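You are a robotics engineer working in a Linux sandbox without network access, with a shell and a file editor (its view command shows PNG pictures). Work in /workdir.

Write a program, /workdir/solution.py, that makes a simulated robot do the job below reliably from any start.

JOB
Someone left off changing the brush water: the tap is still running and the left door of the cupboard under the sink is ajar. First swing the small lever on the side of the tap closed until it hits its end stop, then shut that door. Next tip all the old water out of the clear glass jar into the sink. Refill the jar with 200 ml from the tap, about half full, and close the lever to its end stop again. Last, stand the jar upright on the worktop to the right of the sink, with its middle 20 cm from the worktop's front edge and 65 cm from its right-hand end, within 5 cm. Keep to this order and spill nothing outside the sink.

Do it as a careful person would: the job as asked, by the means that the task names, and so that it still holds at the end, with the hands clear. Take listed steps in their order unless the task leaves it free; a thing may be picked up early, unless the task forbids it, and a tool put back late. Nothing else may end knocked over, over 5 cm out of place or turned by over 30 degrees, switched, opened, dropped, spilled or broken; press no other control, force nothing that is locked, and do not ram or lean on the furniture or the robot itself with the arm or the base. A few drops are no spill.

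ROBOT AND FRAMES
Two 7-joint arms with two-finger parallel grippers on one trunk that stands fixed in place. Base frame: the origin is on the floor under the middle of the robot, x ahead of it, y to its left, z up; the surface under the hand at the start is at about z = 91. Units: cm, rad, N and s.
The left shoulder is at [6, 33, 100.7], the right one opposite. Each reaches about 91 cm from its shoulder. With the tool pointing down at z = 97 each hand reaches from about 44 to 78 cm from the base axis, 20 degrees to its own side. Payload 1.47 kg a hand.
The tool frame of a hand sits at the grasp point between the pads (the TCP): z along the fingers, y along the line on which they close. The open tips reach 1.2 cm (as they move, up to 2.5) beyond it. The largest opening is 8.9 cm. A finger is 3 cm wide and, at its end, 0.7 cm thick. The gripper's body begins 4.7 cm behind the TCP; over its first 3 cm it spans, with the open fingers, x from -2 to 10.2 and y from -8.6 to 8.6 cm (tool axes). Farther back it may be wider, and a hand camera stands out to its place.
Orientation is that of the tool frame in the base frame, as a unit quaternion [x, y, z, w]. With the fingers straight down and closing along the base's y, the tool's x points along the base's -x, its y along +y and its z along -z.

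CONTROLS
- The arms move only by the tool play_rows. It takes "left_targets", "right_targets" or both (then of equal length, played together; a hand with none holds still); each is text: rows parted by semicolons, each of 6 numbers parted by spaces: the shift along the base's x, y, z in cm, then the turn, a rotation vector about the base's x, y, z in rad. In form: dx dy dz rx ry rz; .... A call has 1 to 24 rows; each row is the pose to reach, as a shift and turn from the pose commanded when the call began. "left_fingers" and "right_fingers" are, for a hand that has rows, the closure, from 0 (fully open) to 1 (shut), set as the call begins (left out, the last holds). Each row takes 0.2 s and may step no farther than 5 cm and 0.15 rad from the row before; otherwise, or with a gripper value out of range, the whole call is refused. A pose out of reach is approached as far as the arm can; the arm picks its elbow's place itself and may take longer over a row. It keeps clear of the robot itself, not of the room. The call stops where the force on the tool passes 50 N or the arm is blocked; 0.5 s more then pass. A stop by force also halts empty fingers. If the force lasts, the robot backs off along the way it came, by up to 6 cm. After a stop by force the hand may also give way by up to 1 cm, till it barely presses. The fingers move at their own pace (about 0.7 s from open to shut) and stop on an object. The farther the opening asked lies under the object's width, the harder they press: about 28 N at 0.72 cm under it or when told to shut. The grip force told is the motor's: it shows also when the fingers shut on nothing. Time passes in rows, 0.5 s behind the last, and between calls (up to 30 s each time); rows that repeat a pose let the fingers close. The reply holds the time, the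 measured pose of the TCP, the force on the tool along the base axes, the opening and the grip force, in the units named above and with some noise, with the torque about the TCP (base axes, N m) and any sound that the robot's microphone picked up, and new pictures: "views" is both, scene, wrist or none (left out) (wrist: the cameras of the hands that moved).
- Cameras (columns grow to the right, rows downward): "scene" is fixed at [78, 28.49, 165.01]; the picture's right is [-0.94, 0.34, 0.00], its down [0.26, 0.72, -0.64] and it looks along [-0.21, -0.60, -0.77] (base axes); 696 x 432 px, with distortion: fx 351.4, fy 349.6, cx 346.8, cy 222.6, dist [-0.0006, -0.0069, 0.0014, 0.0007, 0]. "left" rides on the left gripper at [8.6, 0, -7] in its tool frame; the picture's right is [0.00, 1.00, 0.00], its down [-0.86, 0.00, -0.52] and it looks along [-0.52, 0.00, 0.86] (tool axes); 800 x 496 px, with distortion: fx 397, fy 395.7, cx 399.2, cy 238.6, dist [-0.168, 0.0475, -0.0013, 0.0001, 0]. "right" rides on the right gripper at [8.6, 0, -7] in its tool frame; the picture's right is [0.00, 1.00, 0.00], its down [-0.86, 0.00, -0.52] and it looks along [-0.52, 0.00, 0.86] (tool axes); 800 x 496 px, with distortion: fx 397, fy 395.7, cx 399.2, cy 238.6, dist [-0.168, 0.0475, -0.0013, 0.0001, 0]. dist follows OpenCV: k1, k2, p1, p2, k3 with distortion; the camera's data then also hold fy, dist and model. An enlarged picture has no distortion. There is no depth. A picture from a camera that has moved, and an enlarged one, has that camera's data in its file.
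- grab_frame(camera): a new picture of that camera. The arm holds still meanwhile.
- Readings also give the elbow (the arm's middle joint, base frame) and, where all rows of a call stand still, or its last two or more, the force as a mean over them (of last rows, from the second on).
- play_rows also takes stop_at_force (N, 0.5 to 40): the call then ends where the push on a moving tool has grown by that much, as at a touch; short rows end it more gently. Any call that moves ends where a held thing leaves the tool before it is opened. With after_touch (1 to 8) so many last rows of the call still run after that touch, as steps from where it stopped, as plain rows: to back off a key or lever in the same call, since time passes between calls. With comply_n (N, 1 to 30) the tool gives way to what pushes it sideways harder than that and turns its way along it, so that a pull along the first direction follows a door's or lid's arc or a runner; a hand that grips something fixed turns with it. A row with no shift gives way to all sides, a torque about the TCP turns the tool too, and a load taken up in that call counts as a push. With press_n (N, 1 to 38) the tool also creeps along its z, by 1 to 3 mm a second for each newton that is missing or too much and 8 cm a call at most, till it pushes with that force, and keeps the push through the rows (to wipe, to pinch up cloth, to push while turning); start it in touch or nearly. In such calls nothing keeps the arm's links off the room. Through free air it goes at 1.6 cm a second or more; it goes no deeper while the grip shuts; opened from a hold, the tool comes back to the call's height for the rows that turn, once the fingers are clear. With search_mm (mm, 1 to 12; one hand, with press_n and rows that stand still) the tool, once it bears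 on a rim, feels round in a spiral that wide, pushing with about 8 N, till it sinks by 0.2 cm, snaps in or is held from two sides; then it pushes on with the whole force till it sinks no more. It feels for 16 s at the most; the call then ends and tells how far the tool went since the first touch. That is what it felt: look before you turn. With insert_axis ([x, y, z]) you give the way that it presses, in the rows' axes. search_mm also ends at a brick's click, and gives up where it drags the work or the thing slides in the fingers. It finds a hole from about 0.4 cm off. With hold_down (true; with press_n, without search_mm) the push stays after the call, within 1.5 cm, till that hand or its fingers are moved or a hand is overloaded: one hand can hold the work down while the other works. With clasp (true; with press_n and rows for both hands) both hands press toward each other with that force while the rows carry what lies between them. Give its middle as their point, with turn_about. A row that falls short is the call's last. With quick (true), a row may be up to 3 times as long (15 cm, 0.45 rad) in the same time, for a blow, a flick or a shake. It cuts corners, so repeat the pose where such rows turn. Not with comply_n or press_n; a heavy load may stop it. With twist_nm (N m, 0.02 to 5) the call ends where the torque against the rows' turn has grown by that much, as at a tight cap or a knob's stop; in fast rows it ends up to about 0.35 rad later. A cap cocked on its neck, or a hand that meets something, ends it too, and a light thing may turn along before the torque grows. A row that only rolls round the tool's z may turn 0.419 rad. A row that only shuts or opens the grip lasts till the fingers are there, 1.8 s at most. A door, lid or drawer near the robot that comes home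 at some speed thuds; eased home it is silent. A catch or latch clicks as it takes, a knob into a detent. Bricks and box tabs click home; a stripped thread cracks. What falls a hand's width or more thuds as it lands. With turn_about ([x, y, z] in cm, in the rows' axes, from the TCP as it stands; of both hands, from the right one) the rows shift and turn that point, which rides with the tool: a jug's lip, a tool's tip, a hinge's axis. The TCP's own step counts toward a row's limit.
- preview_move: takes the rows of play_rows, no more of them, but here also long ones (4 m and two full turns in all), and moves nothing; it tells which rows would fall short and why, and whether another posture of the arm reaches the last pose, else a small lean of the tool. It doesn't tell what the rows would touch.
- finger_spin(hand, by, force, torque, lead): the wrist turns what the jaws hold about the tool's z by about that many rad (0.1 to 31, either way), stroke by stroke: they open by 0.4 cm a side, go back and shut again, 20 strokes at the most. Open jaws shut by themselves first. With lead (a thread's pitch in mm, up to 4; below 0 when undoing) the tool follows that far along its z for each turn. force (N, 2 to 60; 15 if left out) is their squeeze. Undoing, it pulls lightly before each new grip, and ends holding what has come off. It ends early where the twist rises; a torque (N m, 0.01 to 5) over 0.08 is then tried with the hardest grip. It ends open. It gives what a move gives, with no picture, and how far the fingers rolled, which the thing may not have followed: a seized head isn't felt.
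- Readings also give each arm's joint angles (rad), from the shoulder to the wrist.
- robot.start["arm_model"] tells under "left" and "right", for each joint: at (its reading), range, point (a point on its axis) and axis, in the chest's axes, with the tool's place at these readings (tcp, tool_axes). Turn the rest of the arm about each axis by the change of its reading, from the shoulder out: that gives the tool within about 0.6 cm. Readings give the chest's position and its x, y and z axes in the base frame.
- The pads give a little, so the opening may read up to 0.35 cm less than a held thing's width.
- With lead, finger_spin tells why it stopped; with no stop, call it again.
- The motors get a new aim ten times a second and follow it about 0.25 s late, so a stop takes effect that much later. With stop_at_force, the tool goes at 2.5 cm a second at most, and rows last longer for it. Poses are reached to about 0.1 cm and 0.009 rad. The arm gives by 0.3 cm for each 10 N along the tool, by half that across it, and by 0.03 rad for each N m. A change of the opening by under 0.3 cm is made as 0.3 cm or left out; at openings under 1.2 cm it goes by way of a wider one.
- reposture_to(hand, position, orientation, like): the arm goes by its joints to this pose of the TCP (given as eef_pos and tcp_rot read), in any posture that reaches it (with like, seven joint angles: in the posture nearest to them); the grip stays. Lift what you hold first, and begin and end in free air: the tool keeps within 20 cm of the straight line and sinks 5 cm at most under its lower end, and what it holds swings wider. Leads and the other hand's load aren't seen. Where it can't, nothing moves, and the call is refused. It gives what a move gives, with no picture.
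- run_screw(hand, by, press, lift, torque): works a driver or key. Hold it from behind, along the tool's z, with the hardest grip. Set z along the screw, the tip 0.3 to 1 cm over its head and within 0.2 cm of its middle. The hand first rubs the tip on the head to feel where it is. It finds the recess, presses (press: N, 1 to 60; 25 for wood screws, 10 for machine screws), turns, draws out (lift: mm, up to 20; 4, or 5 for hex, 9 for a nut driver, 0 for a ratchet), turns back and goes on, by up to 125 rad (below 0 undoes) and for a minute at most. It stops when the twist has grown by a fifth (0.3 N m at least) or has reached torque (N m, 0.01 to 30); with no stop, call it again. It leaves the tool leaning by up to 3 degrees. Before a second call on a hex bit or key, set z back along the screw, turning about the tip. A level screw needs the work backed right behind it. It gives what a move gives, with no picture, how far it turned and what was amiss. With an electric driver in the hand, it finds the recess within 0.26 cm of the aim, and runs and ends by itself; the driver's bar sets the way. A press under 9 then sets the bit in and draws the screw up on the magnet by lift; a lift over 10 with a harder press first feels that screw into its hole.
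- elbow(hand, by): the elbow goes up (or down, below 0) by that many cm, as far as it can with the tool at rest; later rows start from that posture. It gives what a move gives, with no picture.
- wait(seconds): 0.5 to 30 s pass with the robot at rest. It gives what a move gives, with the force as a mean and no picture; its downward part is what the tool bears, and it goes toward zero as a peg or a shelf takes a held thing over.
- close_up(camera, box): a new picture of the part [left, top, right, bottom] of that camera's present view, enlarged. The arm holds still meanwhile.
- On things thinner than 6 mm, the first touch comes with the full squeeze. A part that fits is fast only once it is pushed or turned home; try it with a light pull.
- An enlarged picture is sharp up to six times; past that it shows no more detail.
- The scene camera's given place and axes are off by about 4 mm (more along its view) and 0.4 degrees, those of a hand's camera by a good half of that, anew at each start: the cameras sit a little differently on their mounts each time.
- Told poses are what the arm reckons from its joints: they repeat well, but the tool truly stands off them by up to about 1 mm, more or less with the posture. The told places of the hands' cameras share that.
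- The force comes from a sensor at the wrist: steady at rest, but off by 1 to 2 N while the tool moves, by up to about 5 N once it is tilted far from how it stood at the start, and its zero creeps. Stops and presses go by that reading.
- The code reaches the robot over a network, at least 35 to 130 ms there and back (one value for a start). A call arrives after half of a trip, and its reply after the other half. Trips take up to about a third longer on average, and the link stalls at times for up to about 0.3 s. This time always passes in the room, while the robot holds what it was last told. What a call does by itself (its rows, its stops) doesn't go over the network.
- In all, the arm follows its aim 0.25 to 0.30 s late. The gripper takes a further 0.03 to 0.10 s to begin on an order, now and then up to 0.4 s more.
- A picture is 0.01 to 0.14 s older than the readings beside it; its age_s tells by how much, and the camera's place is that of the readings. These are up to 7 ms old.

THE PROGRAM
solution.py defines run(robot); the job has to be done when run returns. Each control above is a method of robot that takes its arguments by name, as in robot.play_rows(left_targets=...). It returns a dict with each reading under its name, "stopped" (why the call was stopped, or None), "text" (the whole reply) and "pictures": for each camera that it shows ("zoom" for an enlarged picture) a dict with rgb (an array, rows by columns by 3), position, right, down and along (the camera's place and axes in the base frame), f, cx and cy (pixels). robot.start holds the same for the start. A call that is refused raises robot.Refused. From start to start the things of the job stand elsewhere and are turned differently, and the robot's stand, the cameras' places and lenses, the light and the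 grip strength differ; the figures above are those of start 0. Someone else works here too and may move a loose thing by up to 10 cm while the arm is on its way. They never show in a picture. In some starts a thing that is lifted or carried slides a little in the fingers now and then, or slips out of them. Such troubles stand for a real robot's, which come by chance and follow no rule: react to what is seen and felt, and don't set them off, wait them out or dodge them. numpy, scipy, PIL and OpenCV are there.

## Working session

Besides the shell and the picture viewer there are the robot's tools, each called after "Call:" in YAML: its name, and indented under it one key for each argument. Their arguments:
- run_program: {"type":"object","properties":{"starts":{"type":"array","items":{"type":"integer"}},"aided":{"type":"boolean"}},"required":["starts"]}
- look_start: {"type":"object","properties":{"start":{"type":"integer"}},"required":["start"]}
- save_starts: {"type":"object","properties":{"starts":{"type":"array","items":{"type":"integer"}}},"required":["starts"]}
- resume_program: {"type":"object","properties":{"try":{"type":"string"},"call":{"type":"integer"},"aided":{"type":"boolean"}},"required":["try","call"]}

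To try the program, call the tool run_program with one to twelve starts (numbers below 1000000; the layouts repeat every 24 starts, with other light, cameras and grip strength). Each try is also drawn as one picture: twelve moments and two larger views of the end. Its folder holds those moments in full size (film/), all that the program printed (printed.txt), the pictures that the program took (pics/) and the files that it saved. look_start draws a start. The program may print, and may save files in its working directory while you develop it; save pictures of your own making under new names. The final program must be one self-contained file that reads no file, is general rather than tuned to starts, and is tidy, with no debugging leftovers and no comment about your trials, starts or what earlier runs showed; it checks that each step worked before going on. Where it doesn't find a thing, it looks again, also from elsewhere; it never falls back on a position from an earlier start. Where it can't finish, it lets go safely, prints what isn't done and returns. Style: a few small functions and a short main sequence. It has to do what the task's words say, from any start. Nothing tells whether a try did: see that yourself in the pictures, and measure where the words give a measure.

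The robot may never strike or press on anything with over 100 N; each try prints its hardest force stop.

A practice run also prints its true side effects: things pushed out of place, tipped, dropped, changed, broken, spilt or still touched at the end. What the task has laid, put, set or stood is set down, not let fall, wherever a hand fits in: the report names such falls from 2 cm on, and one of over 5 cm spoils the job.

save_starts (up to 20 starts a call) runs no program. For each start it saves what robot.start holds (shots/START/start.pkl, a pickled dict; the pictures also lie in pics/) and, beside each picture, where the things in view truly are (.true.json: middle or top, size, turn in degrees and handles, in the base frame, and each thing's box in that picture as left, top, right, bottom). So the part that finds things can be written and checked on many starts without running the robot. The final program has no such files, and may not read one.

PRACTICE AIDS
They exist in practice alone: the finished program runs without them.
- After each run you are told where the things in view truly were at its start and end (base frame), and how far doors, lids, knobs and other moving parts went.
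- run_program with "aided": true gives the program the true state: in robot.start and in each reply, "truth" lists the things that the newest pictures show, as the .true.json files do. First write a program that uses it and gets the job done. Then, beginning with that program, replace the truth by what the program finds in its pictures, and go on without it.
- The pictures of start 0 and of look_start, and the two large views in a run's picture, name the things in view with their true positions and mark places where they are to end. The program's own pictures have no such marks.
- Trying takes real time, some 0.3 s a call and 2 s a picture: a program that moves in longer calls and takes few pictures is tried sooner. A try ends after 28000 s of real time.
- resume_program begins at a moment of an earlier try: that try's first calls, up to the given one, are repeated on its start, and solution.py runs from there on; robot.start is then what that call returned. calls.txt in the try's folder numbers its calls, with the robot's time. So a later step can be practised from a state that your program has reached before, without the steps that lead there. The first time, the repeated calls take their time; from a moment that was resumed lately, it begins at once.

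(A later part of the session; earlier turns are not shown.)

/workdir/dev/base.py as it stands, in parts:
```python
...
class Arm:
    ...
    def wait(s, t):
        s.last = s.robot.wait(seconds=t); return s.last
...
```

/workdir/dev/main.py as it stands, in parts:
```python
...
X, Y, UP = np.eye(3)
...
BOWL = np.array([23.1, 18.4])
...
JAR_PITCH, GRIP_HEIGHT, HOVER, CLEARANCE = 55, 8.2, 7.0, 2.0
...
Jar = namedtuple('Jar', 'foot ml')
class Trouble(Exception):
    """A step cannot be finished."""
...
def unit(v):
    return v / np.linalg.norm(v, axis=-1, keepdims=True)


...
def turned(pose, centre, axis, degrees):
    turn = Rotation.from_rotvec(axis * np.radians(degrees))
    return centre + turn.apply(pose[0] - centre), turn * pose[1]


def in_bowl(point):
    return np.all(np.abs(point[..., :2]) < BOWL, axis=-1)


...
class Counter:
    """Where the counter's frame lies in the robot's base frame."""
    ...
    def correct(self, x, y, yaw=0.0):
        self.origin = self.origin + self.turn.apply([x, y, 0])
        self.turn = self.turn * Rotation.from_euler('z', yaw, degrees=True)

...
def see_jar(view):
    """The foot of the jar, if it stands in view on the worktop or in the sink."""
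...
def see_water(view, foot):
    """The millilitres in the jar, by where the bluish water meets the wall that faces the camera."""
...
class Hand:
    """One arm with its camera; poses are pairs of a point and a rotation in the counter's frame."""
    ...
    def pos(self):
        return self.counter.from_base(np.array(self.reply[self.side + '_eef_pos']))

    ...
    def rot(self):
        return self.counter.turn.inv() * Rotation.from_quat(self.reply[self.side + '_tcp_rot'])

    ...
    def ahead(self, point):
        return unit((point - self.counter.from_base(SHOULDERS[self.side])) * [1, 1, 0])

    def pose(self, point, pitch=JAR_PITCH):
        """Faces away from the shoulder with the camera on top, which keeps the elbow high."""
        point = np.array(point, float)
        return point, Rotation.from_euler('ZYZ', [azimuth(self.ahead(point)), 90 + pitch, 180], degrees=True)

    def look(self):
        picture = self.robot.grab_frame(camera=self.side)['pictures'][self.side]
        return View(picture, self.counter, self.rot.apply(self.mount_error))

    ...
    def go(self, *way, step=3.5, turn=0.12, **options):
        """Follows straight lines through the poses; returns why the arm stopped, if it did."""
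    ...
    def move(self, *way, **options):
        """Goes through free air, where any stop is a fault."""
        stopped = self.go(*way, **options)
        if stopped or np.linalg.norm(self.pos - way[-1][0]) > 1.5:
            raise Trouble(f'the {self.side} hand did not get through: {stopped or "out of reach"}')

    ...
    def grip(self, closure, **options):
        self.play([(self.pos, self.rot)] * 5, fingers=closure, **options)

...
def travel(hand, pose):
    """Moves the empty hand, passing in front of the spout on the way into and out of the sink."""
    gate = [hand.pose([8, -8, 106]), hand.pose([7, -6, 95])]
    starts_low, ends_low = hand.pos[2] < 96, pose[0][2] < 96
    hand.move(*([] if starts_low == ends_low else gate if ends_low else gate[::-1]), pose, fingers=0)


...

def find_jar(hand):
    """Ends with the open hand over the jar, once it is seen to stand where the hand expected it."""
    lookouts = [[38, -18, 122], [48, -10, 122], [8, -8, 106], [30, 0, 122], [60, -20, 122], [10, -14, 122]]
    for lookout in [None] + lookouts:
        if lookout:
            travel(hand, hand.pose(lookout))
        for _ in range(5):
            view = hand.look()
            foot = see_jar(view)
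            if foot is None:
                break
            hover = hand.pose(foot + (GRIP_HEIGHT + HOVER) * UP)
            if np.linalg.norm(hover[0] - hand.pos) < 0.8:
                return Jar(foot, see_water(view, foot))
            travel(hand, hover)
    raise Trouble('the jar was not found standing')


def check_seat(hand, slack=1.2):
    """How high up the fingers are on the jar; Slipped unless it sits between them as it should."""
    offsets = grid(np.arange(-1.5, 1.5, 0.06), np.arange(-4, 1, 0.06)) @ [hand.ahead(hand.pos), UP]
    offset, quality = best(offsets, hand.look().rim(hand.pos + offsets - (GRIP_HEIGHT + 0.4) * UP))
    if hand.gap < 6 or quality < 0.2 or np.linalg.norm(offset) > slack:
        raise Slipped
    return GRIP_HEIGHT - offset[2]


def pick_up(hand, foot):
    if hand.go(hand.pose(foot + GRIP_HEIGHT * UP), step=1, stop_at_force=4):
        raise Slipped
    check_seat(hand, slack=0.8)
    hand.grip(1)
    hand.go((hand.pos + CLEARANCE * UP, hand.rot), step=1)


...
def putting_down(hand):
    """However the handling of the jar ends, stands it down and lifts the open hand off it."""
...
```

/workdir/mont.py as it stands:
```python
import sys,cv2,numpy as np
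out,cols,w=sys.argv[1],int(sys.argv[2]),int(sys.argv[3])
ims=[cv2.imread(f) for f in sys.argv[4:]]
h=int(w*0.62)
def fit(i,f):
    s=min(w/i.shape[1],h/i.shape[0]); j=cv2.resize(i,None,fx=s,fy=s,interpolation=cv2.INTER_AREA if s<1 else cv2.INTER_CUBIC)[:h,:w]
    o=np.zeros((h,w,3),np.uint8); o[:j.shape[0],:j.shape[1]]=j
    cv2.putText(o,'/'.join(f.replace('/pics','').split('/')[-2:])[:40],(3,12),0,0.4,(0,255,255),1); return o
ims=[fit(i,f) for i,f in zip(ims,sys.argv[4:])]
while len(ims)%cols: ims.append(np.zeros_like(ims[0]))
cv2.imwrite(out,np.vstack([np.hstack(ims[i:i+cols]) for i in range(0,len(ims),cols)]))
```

Call:
run_program:
  starts: [49,3,9,46]

```text
start 49: the program ran to its end; ended at 194 s after 106 calls; force stops 0; side effects: none; picture: runs/020_start49/film.png
truly, at the start (base frame, cm): tap lever middle [92.2, -51.1, 97.7], turned to 40.0 degrees (shut 0.0, open 40.0); left sink cupboard door middle [72.4, 8.5, 44.3], turned to 20.0 degrees (shut 0.0, open 94.0); rinse jar middle [34.6, -54.0, 96.2], turned -53.0 degrees; sink bowl middle [80.8, -31.3, 75.2], turned -135.0 degrees; right worktop top [32.8, -78.4, 91.0], turned -135.0 degrees; mug middle [22.6, -65.1, 95.7], turned -135.0 degrees
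truly, at the end (base frame, cm): tap lever middle [93.1, -52.0, 98.2], turned to 0.0 degrees (shut 0.0, open 40.0); left sink cupboard door middle [76.9, 2.7, 44.3], turned to -0.0 degrees (shut 0.0, open 94.0); rinse jar middle [43.7, -51.6, 96.2], turned -52.0 degrees; sink bowl middle [80.8, -31.3, 75.2], turned -135.0 degrees; right worktop top [32.8, -78.4, 91.0], turned -135.0 degrees; mug middle [22.6, -65.1, 95.7], turned -135.0 degrees; kitchen roll middle [64.4, -74.3, 102.5], turned 135.0 degrees
truly, parts that move: tap lever turns from 0 (shut) to 40 (open) degrees: 40 at the start, 0 to 40 on the way, 0 at the end; left sink cupboard door turns from 0 (shut) to 94 (open) degrees: 20 at the start, -0 to 20 on the way, -0 at the end; tap spout turns from 0 (shut) to 60 (open) degrees: 0 at the start, 0 to 0 on the way, 0 at the end; right sink cupboard door turns from 0 (shut) to 94 (open) degrees: 0 at the start, 0 to 0 on the way, 0 at the end; kettle lid turns from 0 (shut) to 82 (open) degrees: -0 at the start, -0 to -0 on the way, -0 at the end; kettle switch turns from 0 (shut) to 14 (open) degrees: 0 at the start, 0 to 0 on the way, 0 at the end; top drawer slides from 0 (shut) to 475 (open) mm: 0 at the start, 0 to 0 on the way, 0 at the end; second drawer slides from 0 (shut) to 475 (open) mm: 0 at the start, 0 to 0 on the way, 0 at the end
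The jar holds 194 ml and stands 0.1 cm from its place.

start 3: the program ran to its end; ended at 190 s after 104 calls; force stops 0; side effects: none; picture: runs/020_start3/film.png
truly, at the start (base frame, cm): tap lever middle [85.1, -58.2, 97.7], turned to 40.0 degrees (shut 0.0, open 40.0); left sink cupboard door middle [65.3, 1.5, 44.3], turned to 20.0 degrees (shut 0.0, open 94.0); rinse jar middle [34.2, -45.5, 96.2], turned -2.0 degrees; sink bowl middle [73.7, -38.4, 75.2], turned -135.0 degrees; right worktop top [25.7, -85.5, 91.0], turned -135.0 degrees; mug middle [15.6, -72.1, 95.7], turned -135.0 degrees
truly, at the end (base frame, cm): tap lever middle [86.0, -59.1, 98.2], turned to 0.0 degrees (shut 0.0, open 40.0); left sink cupboard door middle [69.8, -4.4, 44.3], turned to -0.0 degrees (shut 0.0, open 94.0); rinse jar middle [37.4, -58.6, 96.2], turned -13.0 degrees; sink bowl middle [73.7, -38.4, 75.2], turned -135.0 degrees; right worktop top [25.7, -85.5, 91.0], turned -135.0 degrees; kitchen roll middle [57.3, -81.3, 102.5], turned 135.0 degrees; mug middle [15.6, -72.1, 95.7], turned -135.0 degrees
truly, parts that move: tap lever turns from 0 (shut) to 40 (open) degrees: 40 at the start, 0 to 40 on the way, 0 at the end; left sink cupboard door turns from 0 (shut) to 94 (open) degrees: 20 at the start, -0 to 20 on the way, -0 at the end; tap spout turns from 0 (shut) to 60 (open) degrees: 0 at the start, 0 to 0 on the way, -0 at the end; right sink cupboard door turns from 0 (shut) to 94 (open) degrees: 0 at the start, 0 to 0 on the way, 0 at the end; kettle lid turns from 0 (shut) to 82 (open) degrees: -0 at the start, -0 to -0 on the way, -0 at the end; kettle switch turns from 0 (shut) to 14 (open) degrees: 0 at the start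, 0 to 0 on the way, 0 at the end; top drawer slides from 0 (shut) to 475 (open) mm: 0 at the start, 0 to 0 on the way, 0 at the end
The jar holds 212 ml and stands 0.2 cm from its place.

start 9: the program ran to its end; ended at 197 s after 104 calls; force stops 0; side effects: none; picture: runs/020_start9/film.png
truly, at the start (base frame, cm): tap lever middle [85.1, -58.2, 97.7], turned to 40.0 degrees (shut 0.0, open 40.0); left sink cupboard door middle [65.3, 1.5, 44.3], turned to 20.0 degrees (shut 0.0, open 94.0); rinse jar middle [36.9, -58.0, 96.2], turned 82.0 degrees; sink bowl middle [73.7, -38.4, 75.2], turned -135.0 degrees; right worktop top [25.7, -85.5, 91.0], turned -135.0 degrees
truly, at the end (base frame, cm): tap lever middle [86.0, -59.1, 98.2], turned to -0.0 degrees (shut 0.0, open 40.0); left sink cupboard door middle [69.8, -4.4, 44.3], turned to -0.0 degrees (shut 0.0, open 94.0); rinse jar middle [37.0, -58.4, 96.2], turned 82.0 degrees; sink bowl middle [73.7, -38.4, 75.2], turned -135.0 degrees; right worktop top [25.7, -85.5, 91.0], turned -135.0 degrees; mug middle [15.6, -72.1, 95.7], turned -135.0 degrees; kitchen roll middle [57.3, -81.3, 102.5], turned 135.0 degrees
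truly, parts that move: tap lever turns from 0 (shut) to 40 (open) degrees: 40 at the start, -0 to 40 on the way, -0 at the end; left sink cupboard door turns from 0 (shut) to 94 (open) degrees: 20 at the start, -0 to 20 on the way, -0 at the end; tap spout turns from 0 (shut) to 60 (open) degrees: 0 at the start, 0 to 0 on the way, 0 at the end; right sink cupboard door turns from 0 (shut) to 94 (open) degrees: 0 at the start, 0 to 0 on the way, 0 at the end; kettle lid turns from 0 (shut) to 82 (open) degrees: -0 at the start, -0 to -0 on the way, -0 at the end; kettle switch turns from 0 (shut) to 14 (open) degrees: 0 at the start, 0 to 0 on the way, 0 at the end; top drawer slides from 0 (shut) to 475 (open) mm: 0 at the start, 0 to 0 on the way, 0 at the end
The jar holds 209 ml and stands 0.0 cm from its place.

start 46: the program ran to its end; ended at 202 s after 113 calls; force stops 0; side effects: none; picture: runs/020_start46/film.png
truly, at the start (base frame, cm): tap lever middle [85.1, -58.2, 97.7], turned to 40.0 degrees (shut 0.0, open 40.0); left sink cupboard door middle [65.3, 1.5, 44.3], turned to 20.0 degrees (shut 0.0, open 94.0); rinse jar middle [38.7, -63.0, 96.2], turned 63.0 degrees; sink bowl middle [73.7, -38.4, 75.2], turned -135.0 degrees; right worktop top [25.7, -85.5, 91.0], turned -135.0 degrees
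truly, at the end (base frame, cm): tap lever middle [86.0, -59.1, 98.2], turned to -0.0 degrees (shut 0.0, open 40.0); left sink cupboard door middle [69.8, -4.4, 44.3], turned to -0.0 degrees (shut 0.0, open 94.0); rinse jar middle [36.8, -58.0, 96.2], turned 64.0 degrees; sink bowl middle [73.7, -38.4, 75.2], turned -135.0 degrees; right worktop top [25.7, -85.5, 91.0], turned -135.0 degrees; mug middle [15.6, -72.1, 95.7], turned -135.0 degrees; kitchen roll middle [57.3, -81.3, 102.5], turned 135.0 degrees
truly, parts that move: tap lever turns from 0 (shut) to 40 (open) degrees: 40 at the start, -0 to 40 on the way, -0 at the end; left sink cupboard door turns from 0 (shut) to 94 (open) degrees: 20 at the start, -0 to 20 on the way, -0 at the end; tap spout turns from 0 (shut) to 60 (open) degrees: 0 at the start, 0 to 0 on the way, 0 at the end; right sink cupboard door turns from 0 (shut) to 94 (open) degrees: 0 at the start, 0 to 0 on the way, 0 at the end; kettle lid turns from 0 (shut) to 82 (open) degrees: -0 at the start, -0 to -0 on the way, -0 at the end; kettle switch turns from 0 (shut) to 14 (open) degrees: 0 at the start, 0 to 0 on the way, 0 at the end; top drawer slides from 0 (shut) to 475 (open) mm: 0 at the start, 0 to 0 on the way, 0 at the end
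The jar is not where the fingers should have it; looking for it again.
The jar holds 195 ml and stands 0.1 cm from its place.
```

```bash
cd /workdir; python3 dev/rep.py 020; grep -h "check_seat\|force': 4" runs/020_start46/log.txt | cut -c1-120
```

```text
020_start3 L41.0 s0.03 D19.5 D-1.0 nojar(0.06) w200(0.48) w0(0.18) w0(0.19) s0.03 w201(0.42) w201(0.41) h9.3(0.41) w212(0.44)
020_start9 L40.0 s0.03 D19.5 D-1.0 nojar(0.06) w200(0.42) w0(0.09) w0(0.09) s0.04 w212(0.34) w209(0.35) w208(0.41)
020_start46 L40.0 s0.03 D19.5 D0.00 w202(0.40) h9.0(0.61) h9.0(0.61) h9.0(0.49) h9.0(0.47) h9.4(0.46) SEAT#17@99 [ 0.04 -0.05 -1.48] q 0.45 TOUCH[ 4.99 -4.93 83.48] w0(0.12) w0(0.11) w0(0.14) s0.04 w192(0.34) w192(0.33) w195(0.37)
020_start49 L40.0 s0.03 D20.0 D-0.5 w200(0.44) h8.9(0.32) w0(0.18) w0(0.23) s0.03 w196(0.41) w196(0.42) w194(0.44)
61 #10 check_seat 8.30 q 0.68
64 #11 check_seat 8.36 q 0.57
68 #12 check_seat 9.02 q 0.61
73 #13 check_seat 9.02 q 0.61
77 #14 check_seat 9.02 q 0.49
82 #15 check_seat 9.02 q 0.47
98 #16 check_seat 9.38 q 0.46
99 #17 check_seat raised Slipped [ 0.04 -0.05 -1.48] q 0.45
112 #17 play 7 {'stop_at_force': 4} at [ 4.99 -4.93 83.48] F [-1.2 -0.1 -1.7] gap 7.28 stopped in row 3 (right hand): th
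121 #20 check_seat 8.36 q 0.57
124 #21 check_seat 8.48 q 0.46
126 #22 check_seat 8.24 q 0.47
130 #22 play 10 {'stop_at_force': 4} at [ 0.02  4.35 82.21] F [-1.1 -0.6 -1.6] gap 7.32 stopped in row 9 (right hand): t
168 #28 check_seat 8.54 q 0.64
171 #29 check_seat 8.48 q 0.54
173 #30 check_seat 8.42 q 0.47
175 #31 check_seat 8.30 q 0.45
176 #32 check_seat 8.54 q 0.47
182 #33 check_seat 8.48 q 0.45
187 #34 check_seat 8.48 q 0.53
193 #35 check_seat 8.78 q 0.55
196 #35 play 10 {'stop_at_force': 4} at [ 40.02 -11.62  99.65] F [-1.1 -0.5 -4.6] gap 7.32 stopped in row 7 (right hand)
```

```bash
cd /workdir && sed -n 30,66p runs/020_start9/calls.txt | tr '\n' ';'; echo; grep -h "counter\|fingertips\|check_seat" runs/020_start9/log.txt | head -14; echo; sed -n 30,66p runs/020_start49/calls.txt | tr '\n' ';'; echo;  grep -h "counter\|fingertips\|check_seat" runs/020_start49/log.txt | head -14
```

```text
30 61.0 s grab_frame;31 63.3 s play_rows;32 63.4 s grab_frame;33 68.1 s play_rows;34 68.2 s grab_frame;35 70.4 s play_rows;36 71.6 s play_rows;37 71.7 s grab_frame;38 77.2 s play_rows;39 77.3 s grab_frame;40 82.7 s play_rows;41 82.9 s grab_frame;42 88.3 s play_rows;43 88.4 s grab_frame;44 90.3 s play_rows;45 95.8 s play_rows;46 96.8 s play_rows;47 100.4 s wait;48 103.2 s play_rows;49 106.1 s play_rows;50 106.2 s grab_frame;51 108.0 s play_rows;52 108.1 s grab_frame;53 110.0 s play_rows;54 110.1 s grab_frame;55 111.8 s play_rows;56 112.0 s grab_frame;57 113.9 s play_rows;58 114.0 s grab_frame;59 115.0 s play_rows;60 117.2 s play_rows;61 119.0 s play_rows;62 120.1 s play_rows;63 121.7 s play_rows;64 121.9 s grab_frame;65 122.7 s grab_frame;66 125.5 s play_rows;
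0 #0 counter [ 73. -38.   0.] -134.00
9 #1 fit_fingertips ([ 0.38  0.14 -0.16] 0.55) q 0.55
9 #1 counter [ 73.61 -38.4    0.  ] -134.92
21 #3 counter [ 73.61 -38.47   0.  ] -134.92
68 #11 check_seat 8.00 q 0.62
72 #12 check_seat 8.36 q 0.63
77 #13 check_seat 8.24 q 0.56
83 #14 check_seat 8.18 q 0.51
88 #15 check_seat 8.30 q 0.57
106 #16 check_seat 8.30 q 0.45
108 #17 check_seat 8.42 q 0.47
110 #18 check_seat 8.36 q 0.42
112 #19 check_seat 8.24 q 0.41
114 #20 check_seat 8.36 q 0.35

30 59.8 s grab_frame;31 63.6 s play_rows;32 63.7 s grab_frame;33 65.6 s play_rows;34 66.8 s play_rows;35 66.9 s grab_frame;36 72.1 s play_rows;37 72.2 s grab_frame;38 77.4 s play_rows;39 77.5 s grab_frame;40 82.7 s play_rows;41 82.8 s grab_frame;42 88.0 s play_rows;43 88.1 s grab_frame;44 90.0 s play_rows;45 95.4 s play_rows;46 96.3 s play_rows;47 99.9 s wait;48 101.9 s play_rows;49 104.9 s play_rows;50 105.0 s grab_frame;51 105.8 s play_rows;52 106.0 s grab_frame;53 107.6 s play_rows;54 107.7 s grab_frame;55 109.2 s play_rows;56 109.3 s grab_frame;57 111.2 s play_rows;58 111.3 s grab_frame;59 112.2 s play_rows;60 114.6 s play_rows;61 116.4 s play_rows;62 117.6 s play_rows;63 119.2 s play_rows;64 119.3 s grab_frame;65 119.9 s grab_frame;66 122.9 s play_rows;
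0 #0 counter [ 80. -31.   0.] -136.00
9 #1 fit_fingertips ([-0.15 -0.13  0.72] 0.53) q 0.53
9 #1 counter [ 80.78 -31.66   0.  ] -135.22
22 #3 counter [ 80.77 -31.59   0.  ] -135.22
64 #10 check_seat 8.54 q 0.48
67 #11 check_seat 8.48 q 0.55
72 #12 check_seat 8.48 q 0.54
77 #13 check_seat 8.66 q 0.54
83 #14 check_seat 8.66 q 0.50
88 #15 check_seat 8.54 q 0.46
105 #16 check_seat 8.66 q 0.40
106 #17 check_seat 8.54 q 0.40
108 #18 check_seat 8.60 q 0.40
109 #19 check_seat 8.78 q 0.35
```

```bash
cd /workdir && cat > dev/harness.py <<'E'

# ---- staged-drop harness (development only)
KNOWN = {'9': ([73.61, -38.47, 0], -134.92, [0.38, 0.14, -0.16]), '49': ([80.77, -31.59, 0], -135.22, [-0.15, -0.13, 0.72])}
def setup(robot, key):
    counter = Counter(); o, yaw, m = KNOWN[key]
    counter.correct(o[0], o[1], yaw)
    hand = Hand(robot, 'right', counter); hand.mount_error = np.array(m)
    hand.reply = robot.wait(seconds=0.5)
    return hand
def drop_at(hand, x, y, tilt=0, z=101.3):
    hand.go(hand.pose([x, y, z]), step=1.5)
    if tilt:
        up = hand.pos, hand.rot
        p, r = turned(up, up[0], -hand.ahead(up[0]), tilt)
        hand.go((p + np.interp(tilt, [70, 115], [0, 5]) * UP, r))
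    hand.grip(0)
    hand.move(hand.pose([x, y, 108]))
    hand.reply = hand.robot.wait(seconds=2)
E
cat dev/main.py dev/debug.py dev/harness.py > solution.py; cat >> solution.py <<'E'
def run(robot):
    hand = setup(robot, '9')
    drop_at(hand, 16.5, -8)
    print(see_jar(hand.look()))
    hand.move(hand.pose([8, -8, 106])); print(see_jar(hand.look()))
E
```

```text
(no output)
```

Call:
resume_program:
  try: "runs/020_start9"
  call: 41

```text
start 9: the program ran to its end; ended at 94 s after 8 calls; force stops 0; side effects: rinse jar was dropped, not set down; picture: runs/021_start9/film.png
truly, at the start (base frame, cm): tap lever middle [85.1, -58.2, 97.7], turned to 40.0 degrees (shut 0.0, open 40.0); left sink cupboard door middle [65.3, 1.5, 44.3], turned to 20.0 degrees (shut 0.0, open 94.0); rinse jar middle [36.9, -58.0, 96.2], turned 82.0 degrees; sink bowl middle [73.7, -38.4, 75.2], turned -135.0 degrees; right worktop top [25.7, -85.5, 91.0], turned -135.0 degrees
truly, at the end (base frame, cm): tap lever middle [86.0, -59.1, 98.2], turned to -0.0 degrees (shut 0.0, open 40.0); left sink cupboard door middle [69.8, -4.4, 44.3], turned to -0.0 degrees (shut 0.0, open 94.0); rinse jar middle [59.4, -43.7, 79.2], turned 120.0 degrees; sink bowl middle [73.7, -38.4, 75.2], turned -135.0 degrees; right worktop top [25.7, -85.5, 91.0], turned -135.0 degrees; tap spout middle [84.7, -49.4, 118.2], turned to 0.0 degrees (shut 0.0, open 60.0); kitchen roll middle [57.3, -81.3, 102.5], turned 135.0 degrees; plug middle [103.2, -41.0, 92.6], turned -135.0 degrees
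truly, parts that move: tap lever turns from 0 (shut) to 40 (open) degrees: 40 at the start, -0 to 40 on the way, -0 at the end; left sink cupboard door turns from 0 (shut) to 94 (open) degrees: 20 at the start, -0 to 20 on the way, -0 at the end; tap spout turns from 0 (shut) to 60 (open) degrees: 0 at the start, 0 to 0 on the way, 0 at the end; right sink cupboard door turns from 0 (shut) to 94 (open) degrees: 0 at the start, 0 to 0 on the way, 0 at the end; kettle lid turns from 0 (shut) to 82 (open) degrees: -0 at the start, -0 to -0 on the way, -0 at the end; kettle switch turns from 0 (shut) to 14 (open) degrees: 0 at the start, 0 to 0 on the way, 0 at the end; top drawer slides from 0 (shut) to 475 (open) mm: 0 at the start, 0 to 0 on the way, 0 at the end
[13.61 -6.25 74.  ]
[13.44 -6.28 74.  ]
```

```bash
cd /workdir && python3 - <<'E'
s=open('dev/main.py').read()
old=s[s.index('def find_jar(hand):'):s.index('def check_seat')]
new='''def is_cramped(foot):
    """Whether the jar stands so close behind a wall of the sink that the hand must come from above."""
    return in_bowl(foot) and min(BOWL[0] - foot[0], BOWL[1] + foot[1]) < 11.5


def find_jar(hand):
    """Ends with the open hand over the jar, once it is seen to stand where the hand expected it."""
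    lookouts = [[38, -18, 122], [48, -10, 122], [8, -8, 106], [30, 0, 122], [60, -20, 122], [10, -14, 122]]
    for lookout in [None] + lookouts:
        if lookout:
            travel(hand, hand.pose(lookout))
        for _ in range(6):
            view = hand.look()
            foot = see_jar(view)
            if foot is None:
                break
            hover = hand.pose(foot + (GRIP_HEIGHT + HOVER) * UP, 80 if is_cramped(foot) else JAR_PITCH)
            if np.linalg.norm(hover[0] - hand.pos) > 0.8 or (hover[1] * hand.rot.inv()).magnitude() > 0.1:
                travel(hand, hover)
            elif is_cramped(foot):
                with putting_down(hand):
                    pick_up(hand, foot)
            else:
                return Jar(foot, see_water(view, foot))
    raise Trouble('the jar was not found standing')


'''
s=s.replace(old,new)
s=s.replace("if hand.go(hand.pose(foot + GRIP_HEIGHT * UP), step=1, stop_at_force=4):","if hand.go((foot + GRIP_HEIGHT * UP, hand.rot), step=1, stop_at_force=4):")
open('dev/main.py','w').write(s)
E
cat >> dev/harness.py <<'E'
def shove(hand, foot, x, y):
    """Places the jar near a wall with the steep grip, feeling for contact."""
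    hand.move(hand.pose(foot + 15.2 * UP, 80))
    hand.go((foot + GRIP_HEIGHT * UP, hand.rot), step=1, stop_at_force=4)
    hand.grip(1); hand.go((hand.pos + 1 * UP, hand.rot), step=1)
    s = hand.go(hand.pose([x, y, hand.pos[2]], 80), step=1, stop_at_force=4)
    print('shoved to', hand.pos, bool(s))
    if s: hand.go((hand.pos - 0.5 * unit(np.array([x, y, 0]) - foot * [1, 1, 0]), hand.rot))
    hand.go((hand.pos - 2 * UP, hand.rot), step=0.4, stop_at_force=4)
    hand.grip(0); hand.move(([*hand.pos[:2], 97], hand.rot)); hand.move(hand.pose([8, -8, 106]))
E
cat dev/main.py dev/debug.py dev/harness.py > solution.py; cat >> solution.py <<'E'
def run(robot):
    hand = setup(robot, '9')
    drop_at(hand, 16.5, -8)
    jar = find_jar(hand); print(jar)
    for x, y in ((19, -6), (5, -15), (18, -13)):
        shove(hand, jar.foot, x, y)
        jar = find_jar(hand); print(jar)
E
```

```text
(no output)
```

Call:
resume_program:
  try: "runs/020_start9"
  call: 41

```text
start 9: the program crashed; ended at 326 s after 148 calls; force stops 0; side effects: rinse jar was dropped, not set down; picture: runs/022_start9/film.png
truly, at the start (base frame, cm): tap lever middle [85.1, -58.2, 97.7], turned to 40.0 degrees (shut 0.0, open 40.0); left sink cupboard door middle [65.3, 1.5, 44.3], turned to 20.0 degrees (shut 0.0, open 94.0); rinse jar middle [36.9, -58.0, 96.2], turned 82.0 degrees; sink bowl middle [73.7, -38.4, 75.2], turned -135.0 degrees; right worktop top [25.7, -85.5, 91.0], turned -135.0 degrees
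truly, at the end (base frame, cm): tap lever middle [86.0, -59.1, 98.2], turned to -0.0 degrees (shut 0.0, open 40.0); left sink cupboard door middle [69.8, -4.4, 44.3], turned to -0.0 degrees (shut 0.0, open 94.0); rinse jar middle [59.1, -42.4, 79.2], turned 110.0 degrees; sink bowl middle [73.7, -38.4, 75.2], turned -135.0 degrees; right worktop top [25.7, -85.5, 91.0], turned -135.0 degrees; tap spout middle [84.7, -49.4, 118.2], turned to 0.0 degrees (shut 0.0, open 60.0); kitchen roll middle [57.3, -81.3, 102.5], turned 135.0 degrees; plug middle [103.2, -41.0, 92.6], turned -135.0 degrees
truly, parts that move: tap lever turns from 0 (shut) to 40 (open) degrees: 40 at the start, -0 to 40 on the way, -0 at the end; left sink cupboard door turns from 0 (shut) to 94 (open) degrees: 20 at the start, -0 to 20 on the way, -0 at the end; tap spout turns from 0 (shut) to 60 (open) degrees: 0 at the start, 0 to 0 on the way, 0 at the end; right sink cupboard door turns from 0 (shut) to 94 (open) degrees: 0 at the start, 0 to 0 on the way, 0 at the end; kettle lid turns from 0 (shut) to 82 (open) degrees: -0 at the start, -0 to -0 on the way, -0 at the end; kettle switch turns from 0 (shut) to 14 (open) degrees: 0 at the start, 0 to 0 on the way, 0 at the end
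The jar is not where the fingers should have it; looking for it again.
The jar is not where the fingers should have it; looking for it again.
The jar is not where the fingers should have it; looking for it again.
The jar is not where the fingers should have it; looking for it again.
The jar is not where the fingers should have it; looking for it again.
The jar is not where the fingers should have it; looking for it again.
The jar is not where the fingers should have it; looking for it again.
The jar is not where the fingers should have it; looking for it again.
The jar is not where the fingers should have it; looking for it again.
The jar is not where the fingers should have it; looking for it again.
The jar is not where the fingers should have it; looking for it again.
The jar is not where the fingers should have it; looking for it again.
The jar is not where the fingers should have it; looking for it again.
The jar is not where the fingers should have it; looking for it again.
The jar is not where the fingers should have it; looking for it again.
The jar is not where the fingers should have it; looking for it again.
The jar is not where the fingers should have it; looking for it again.
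The jar is not where the fingers should have it; looking for it again.
The jar is not where the fingers should have it; looking for it again.
The jar is not where the fingers should have it; looking for it again.
The jar is not where the fingers should have it; looking for it again.
The jar is not where the fingers should have it; looking for it again.
The jar is not where the fingers should have it; looking for it again.
The jar is not where the fingers should have it; looking for it again.
The jar is not where the fingers should have it; looking for it again.
Traceback (most recent call last):
  File "solution.py", line 713, in run
    jar = find_jar(hand); print(jar)
  File "solution.py", line 490, in find_jar
    raise Trouble('the jar was not found standing')
<run_path>.Trouble: the jar was not found standing
```

```bash
cd /workdir && head -14 runs/022_start9/log.txt | cut -c1-170; python3 mont.py dev/m.png 3 520 runs/022_start9/v01.jpg runs/022_start9/v02.jpg runs/022_start9/v03.jpg
```

```text
0 #0 counter [ 73.61 -38.47   0.  ] -134.92
88 #1 see_jar [12.94 -7.41 74.  ] q 0.94
94 #2 see_jar [12.82 -7.33 74.  ] q 0.62
98 #3 check_seat raised Slipped [ 0.03 -0.05 -0.04] q 0.09
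101 #4 see_jar [12.91 -7.39 74.  ] q 0.63
106 #5 check_seat raised Slipped [-0.03  0.05 -0.1 ] q 0.10
109 #6 see_jar [12.89 -7.41 74.  ] q 0.65
113 #7 check_seat raised Slipped [-0.07  0.1  -0.1 ] q 0.11
116 #8 see_jar [12.9  -7.39 74.  ] q 0.65
120 #9 check_seat raised Slipped [-0.07  0.1  -0.1 ] q 0.12
123 #10 see_jar [12.87 -7.38 74.  ] q 0.65
128 #11 check_seat raised Slipped [-0.03  0.05 -0.04] q 0.11
135 #12 see_jar [13.11 -7.56 74.  ] q 0.81
140 #13 see_jar [12.87 -7.31 74.  ] q 0.71
```

View /workdir/dev/m.png

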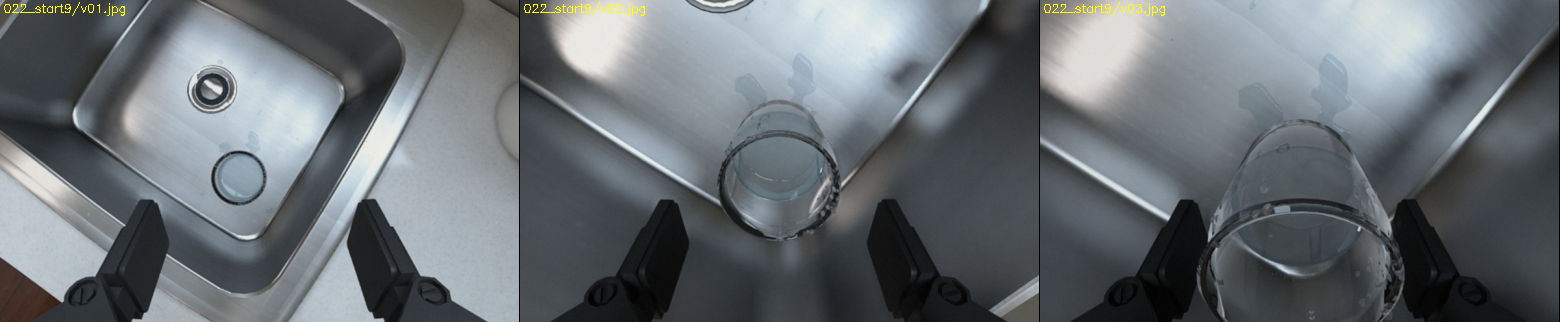

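```bash
cd /workdir && python3 - <<'E'
s=open('dev/main.py').read()
s=s.replace("    check_seat(hand, slack=0.8)\n","    if not is_cramped(foot):\n        check_seat(hand, slack=0.8)\n")
open('dev/main.py','w').write(s)
E
cat dev/main.py dev/debug.py dev/harness.py > solution.py; cat >> solution.py <<'E'
def run(robot):
    hand = setup(robot, '9')
    drop_at(hand, 16.5, -8)
    jar = find_jar(hand); print(jar)
    for x, y in ((19, -4), (3, -15), (18, -13)):
        shove(hand, jar.foot, x, y)
        jar = find_jar(hand); print(jar)
E
```

```text
(no output)
```

Call:
resume_program:
  try: "runs/020_start9"
  call: 41

```text
start 9: the program ran to its end; ended at 245 s after 91 calls; force stops 0; side effects: none; picture: runs/023_start9/film.png
truly, at the start (base frame, cm): tap lever middle [85.1, -58.2, 97.7], turned to 40.0 degrees (shut 0.0, open 40.0); left sink cupboard door middle [65.3, 1.5, 44.3], turned to 20.0 degrees (shut 0.0, open 94.0); rinse jar middle [36.9, -58.0, 96.2], turned 82.0 degrees; sink bowl middle [73.7, -38.4, 75.2], turned -135.0 degrees; right worktop top [25.7, -85.5, 91.0], turned -135.0 degrees
truly, at the end (base frame, cm): tap lever middle [86.0, -59.1, 98.2], turned to -0.0 degrees (shut 0.0, open 40.0); left sink cupboard door middle [69.8, -4.4, 44.3], turned to -0.0 degrees (shut 0.0, open 94.0); rinse jar middle [65.0, -38.5, 79.2], turned 105.0 degrees; sink bowl middle [73.7, -38.4, 75.2], turned -135.0 degrees; right worktop top [25.7, -85.5, 91.0], turned -135.0 degrees; tap spout middle [84.7, -49.4, 118.2], turned to 0.0 degrees (shut 0.0, open 60.0); plug middle [103.2, -41.0, 92.6], turned -135.0 degrees
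truly, parts that move: tap lever turns from 0 (shut) to 40 (open) degrees: 40 at the start, -0 to 40 on the way, -0 at the end; left sink cupboard door turns from 0 (shut) to 94 (open) degrees: 20 at the start, -0 to 20 on the way, -0 at the end; tap spout turns from 0 (shut) to 60 (open) degrees: 0 at the start, 0 to 0 on the way, 0 at the end; right sink cupboard door turns from 0 (shut) to 94 (open) degrees: 0 at the start, 0 to 0 on the way, 0 at the end
Jar(foot=array([ 5.91, -5.83, 74.  ]), ml=np.float64(205.60000000000016))
shoved to [14.9  -4.63 83.2 ] True
Jar(foot=array([ 5.89, -4.79, 74.  ]), ml=np.float64(198.40000000000018))
shoved to [  3.99 -11.6   83.16] True
Jar(foot=array([ 3.91, -5.87, 74.  ]), ml=np.float64(201.6000000000002))
shoved to [ 15.08 -11.6   83.2 ] True
Jar(foot=array([ 5.92, -5.87, 74.  ]), ml=np.float64(200.80000000000018))
```

```bash
cd /workdir; cat dev/main.py dev/debug.py > solution.py
```

```text
(no output)
```

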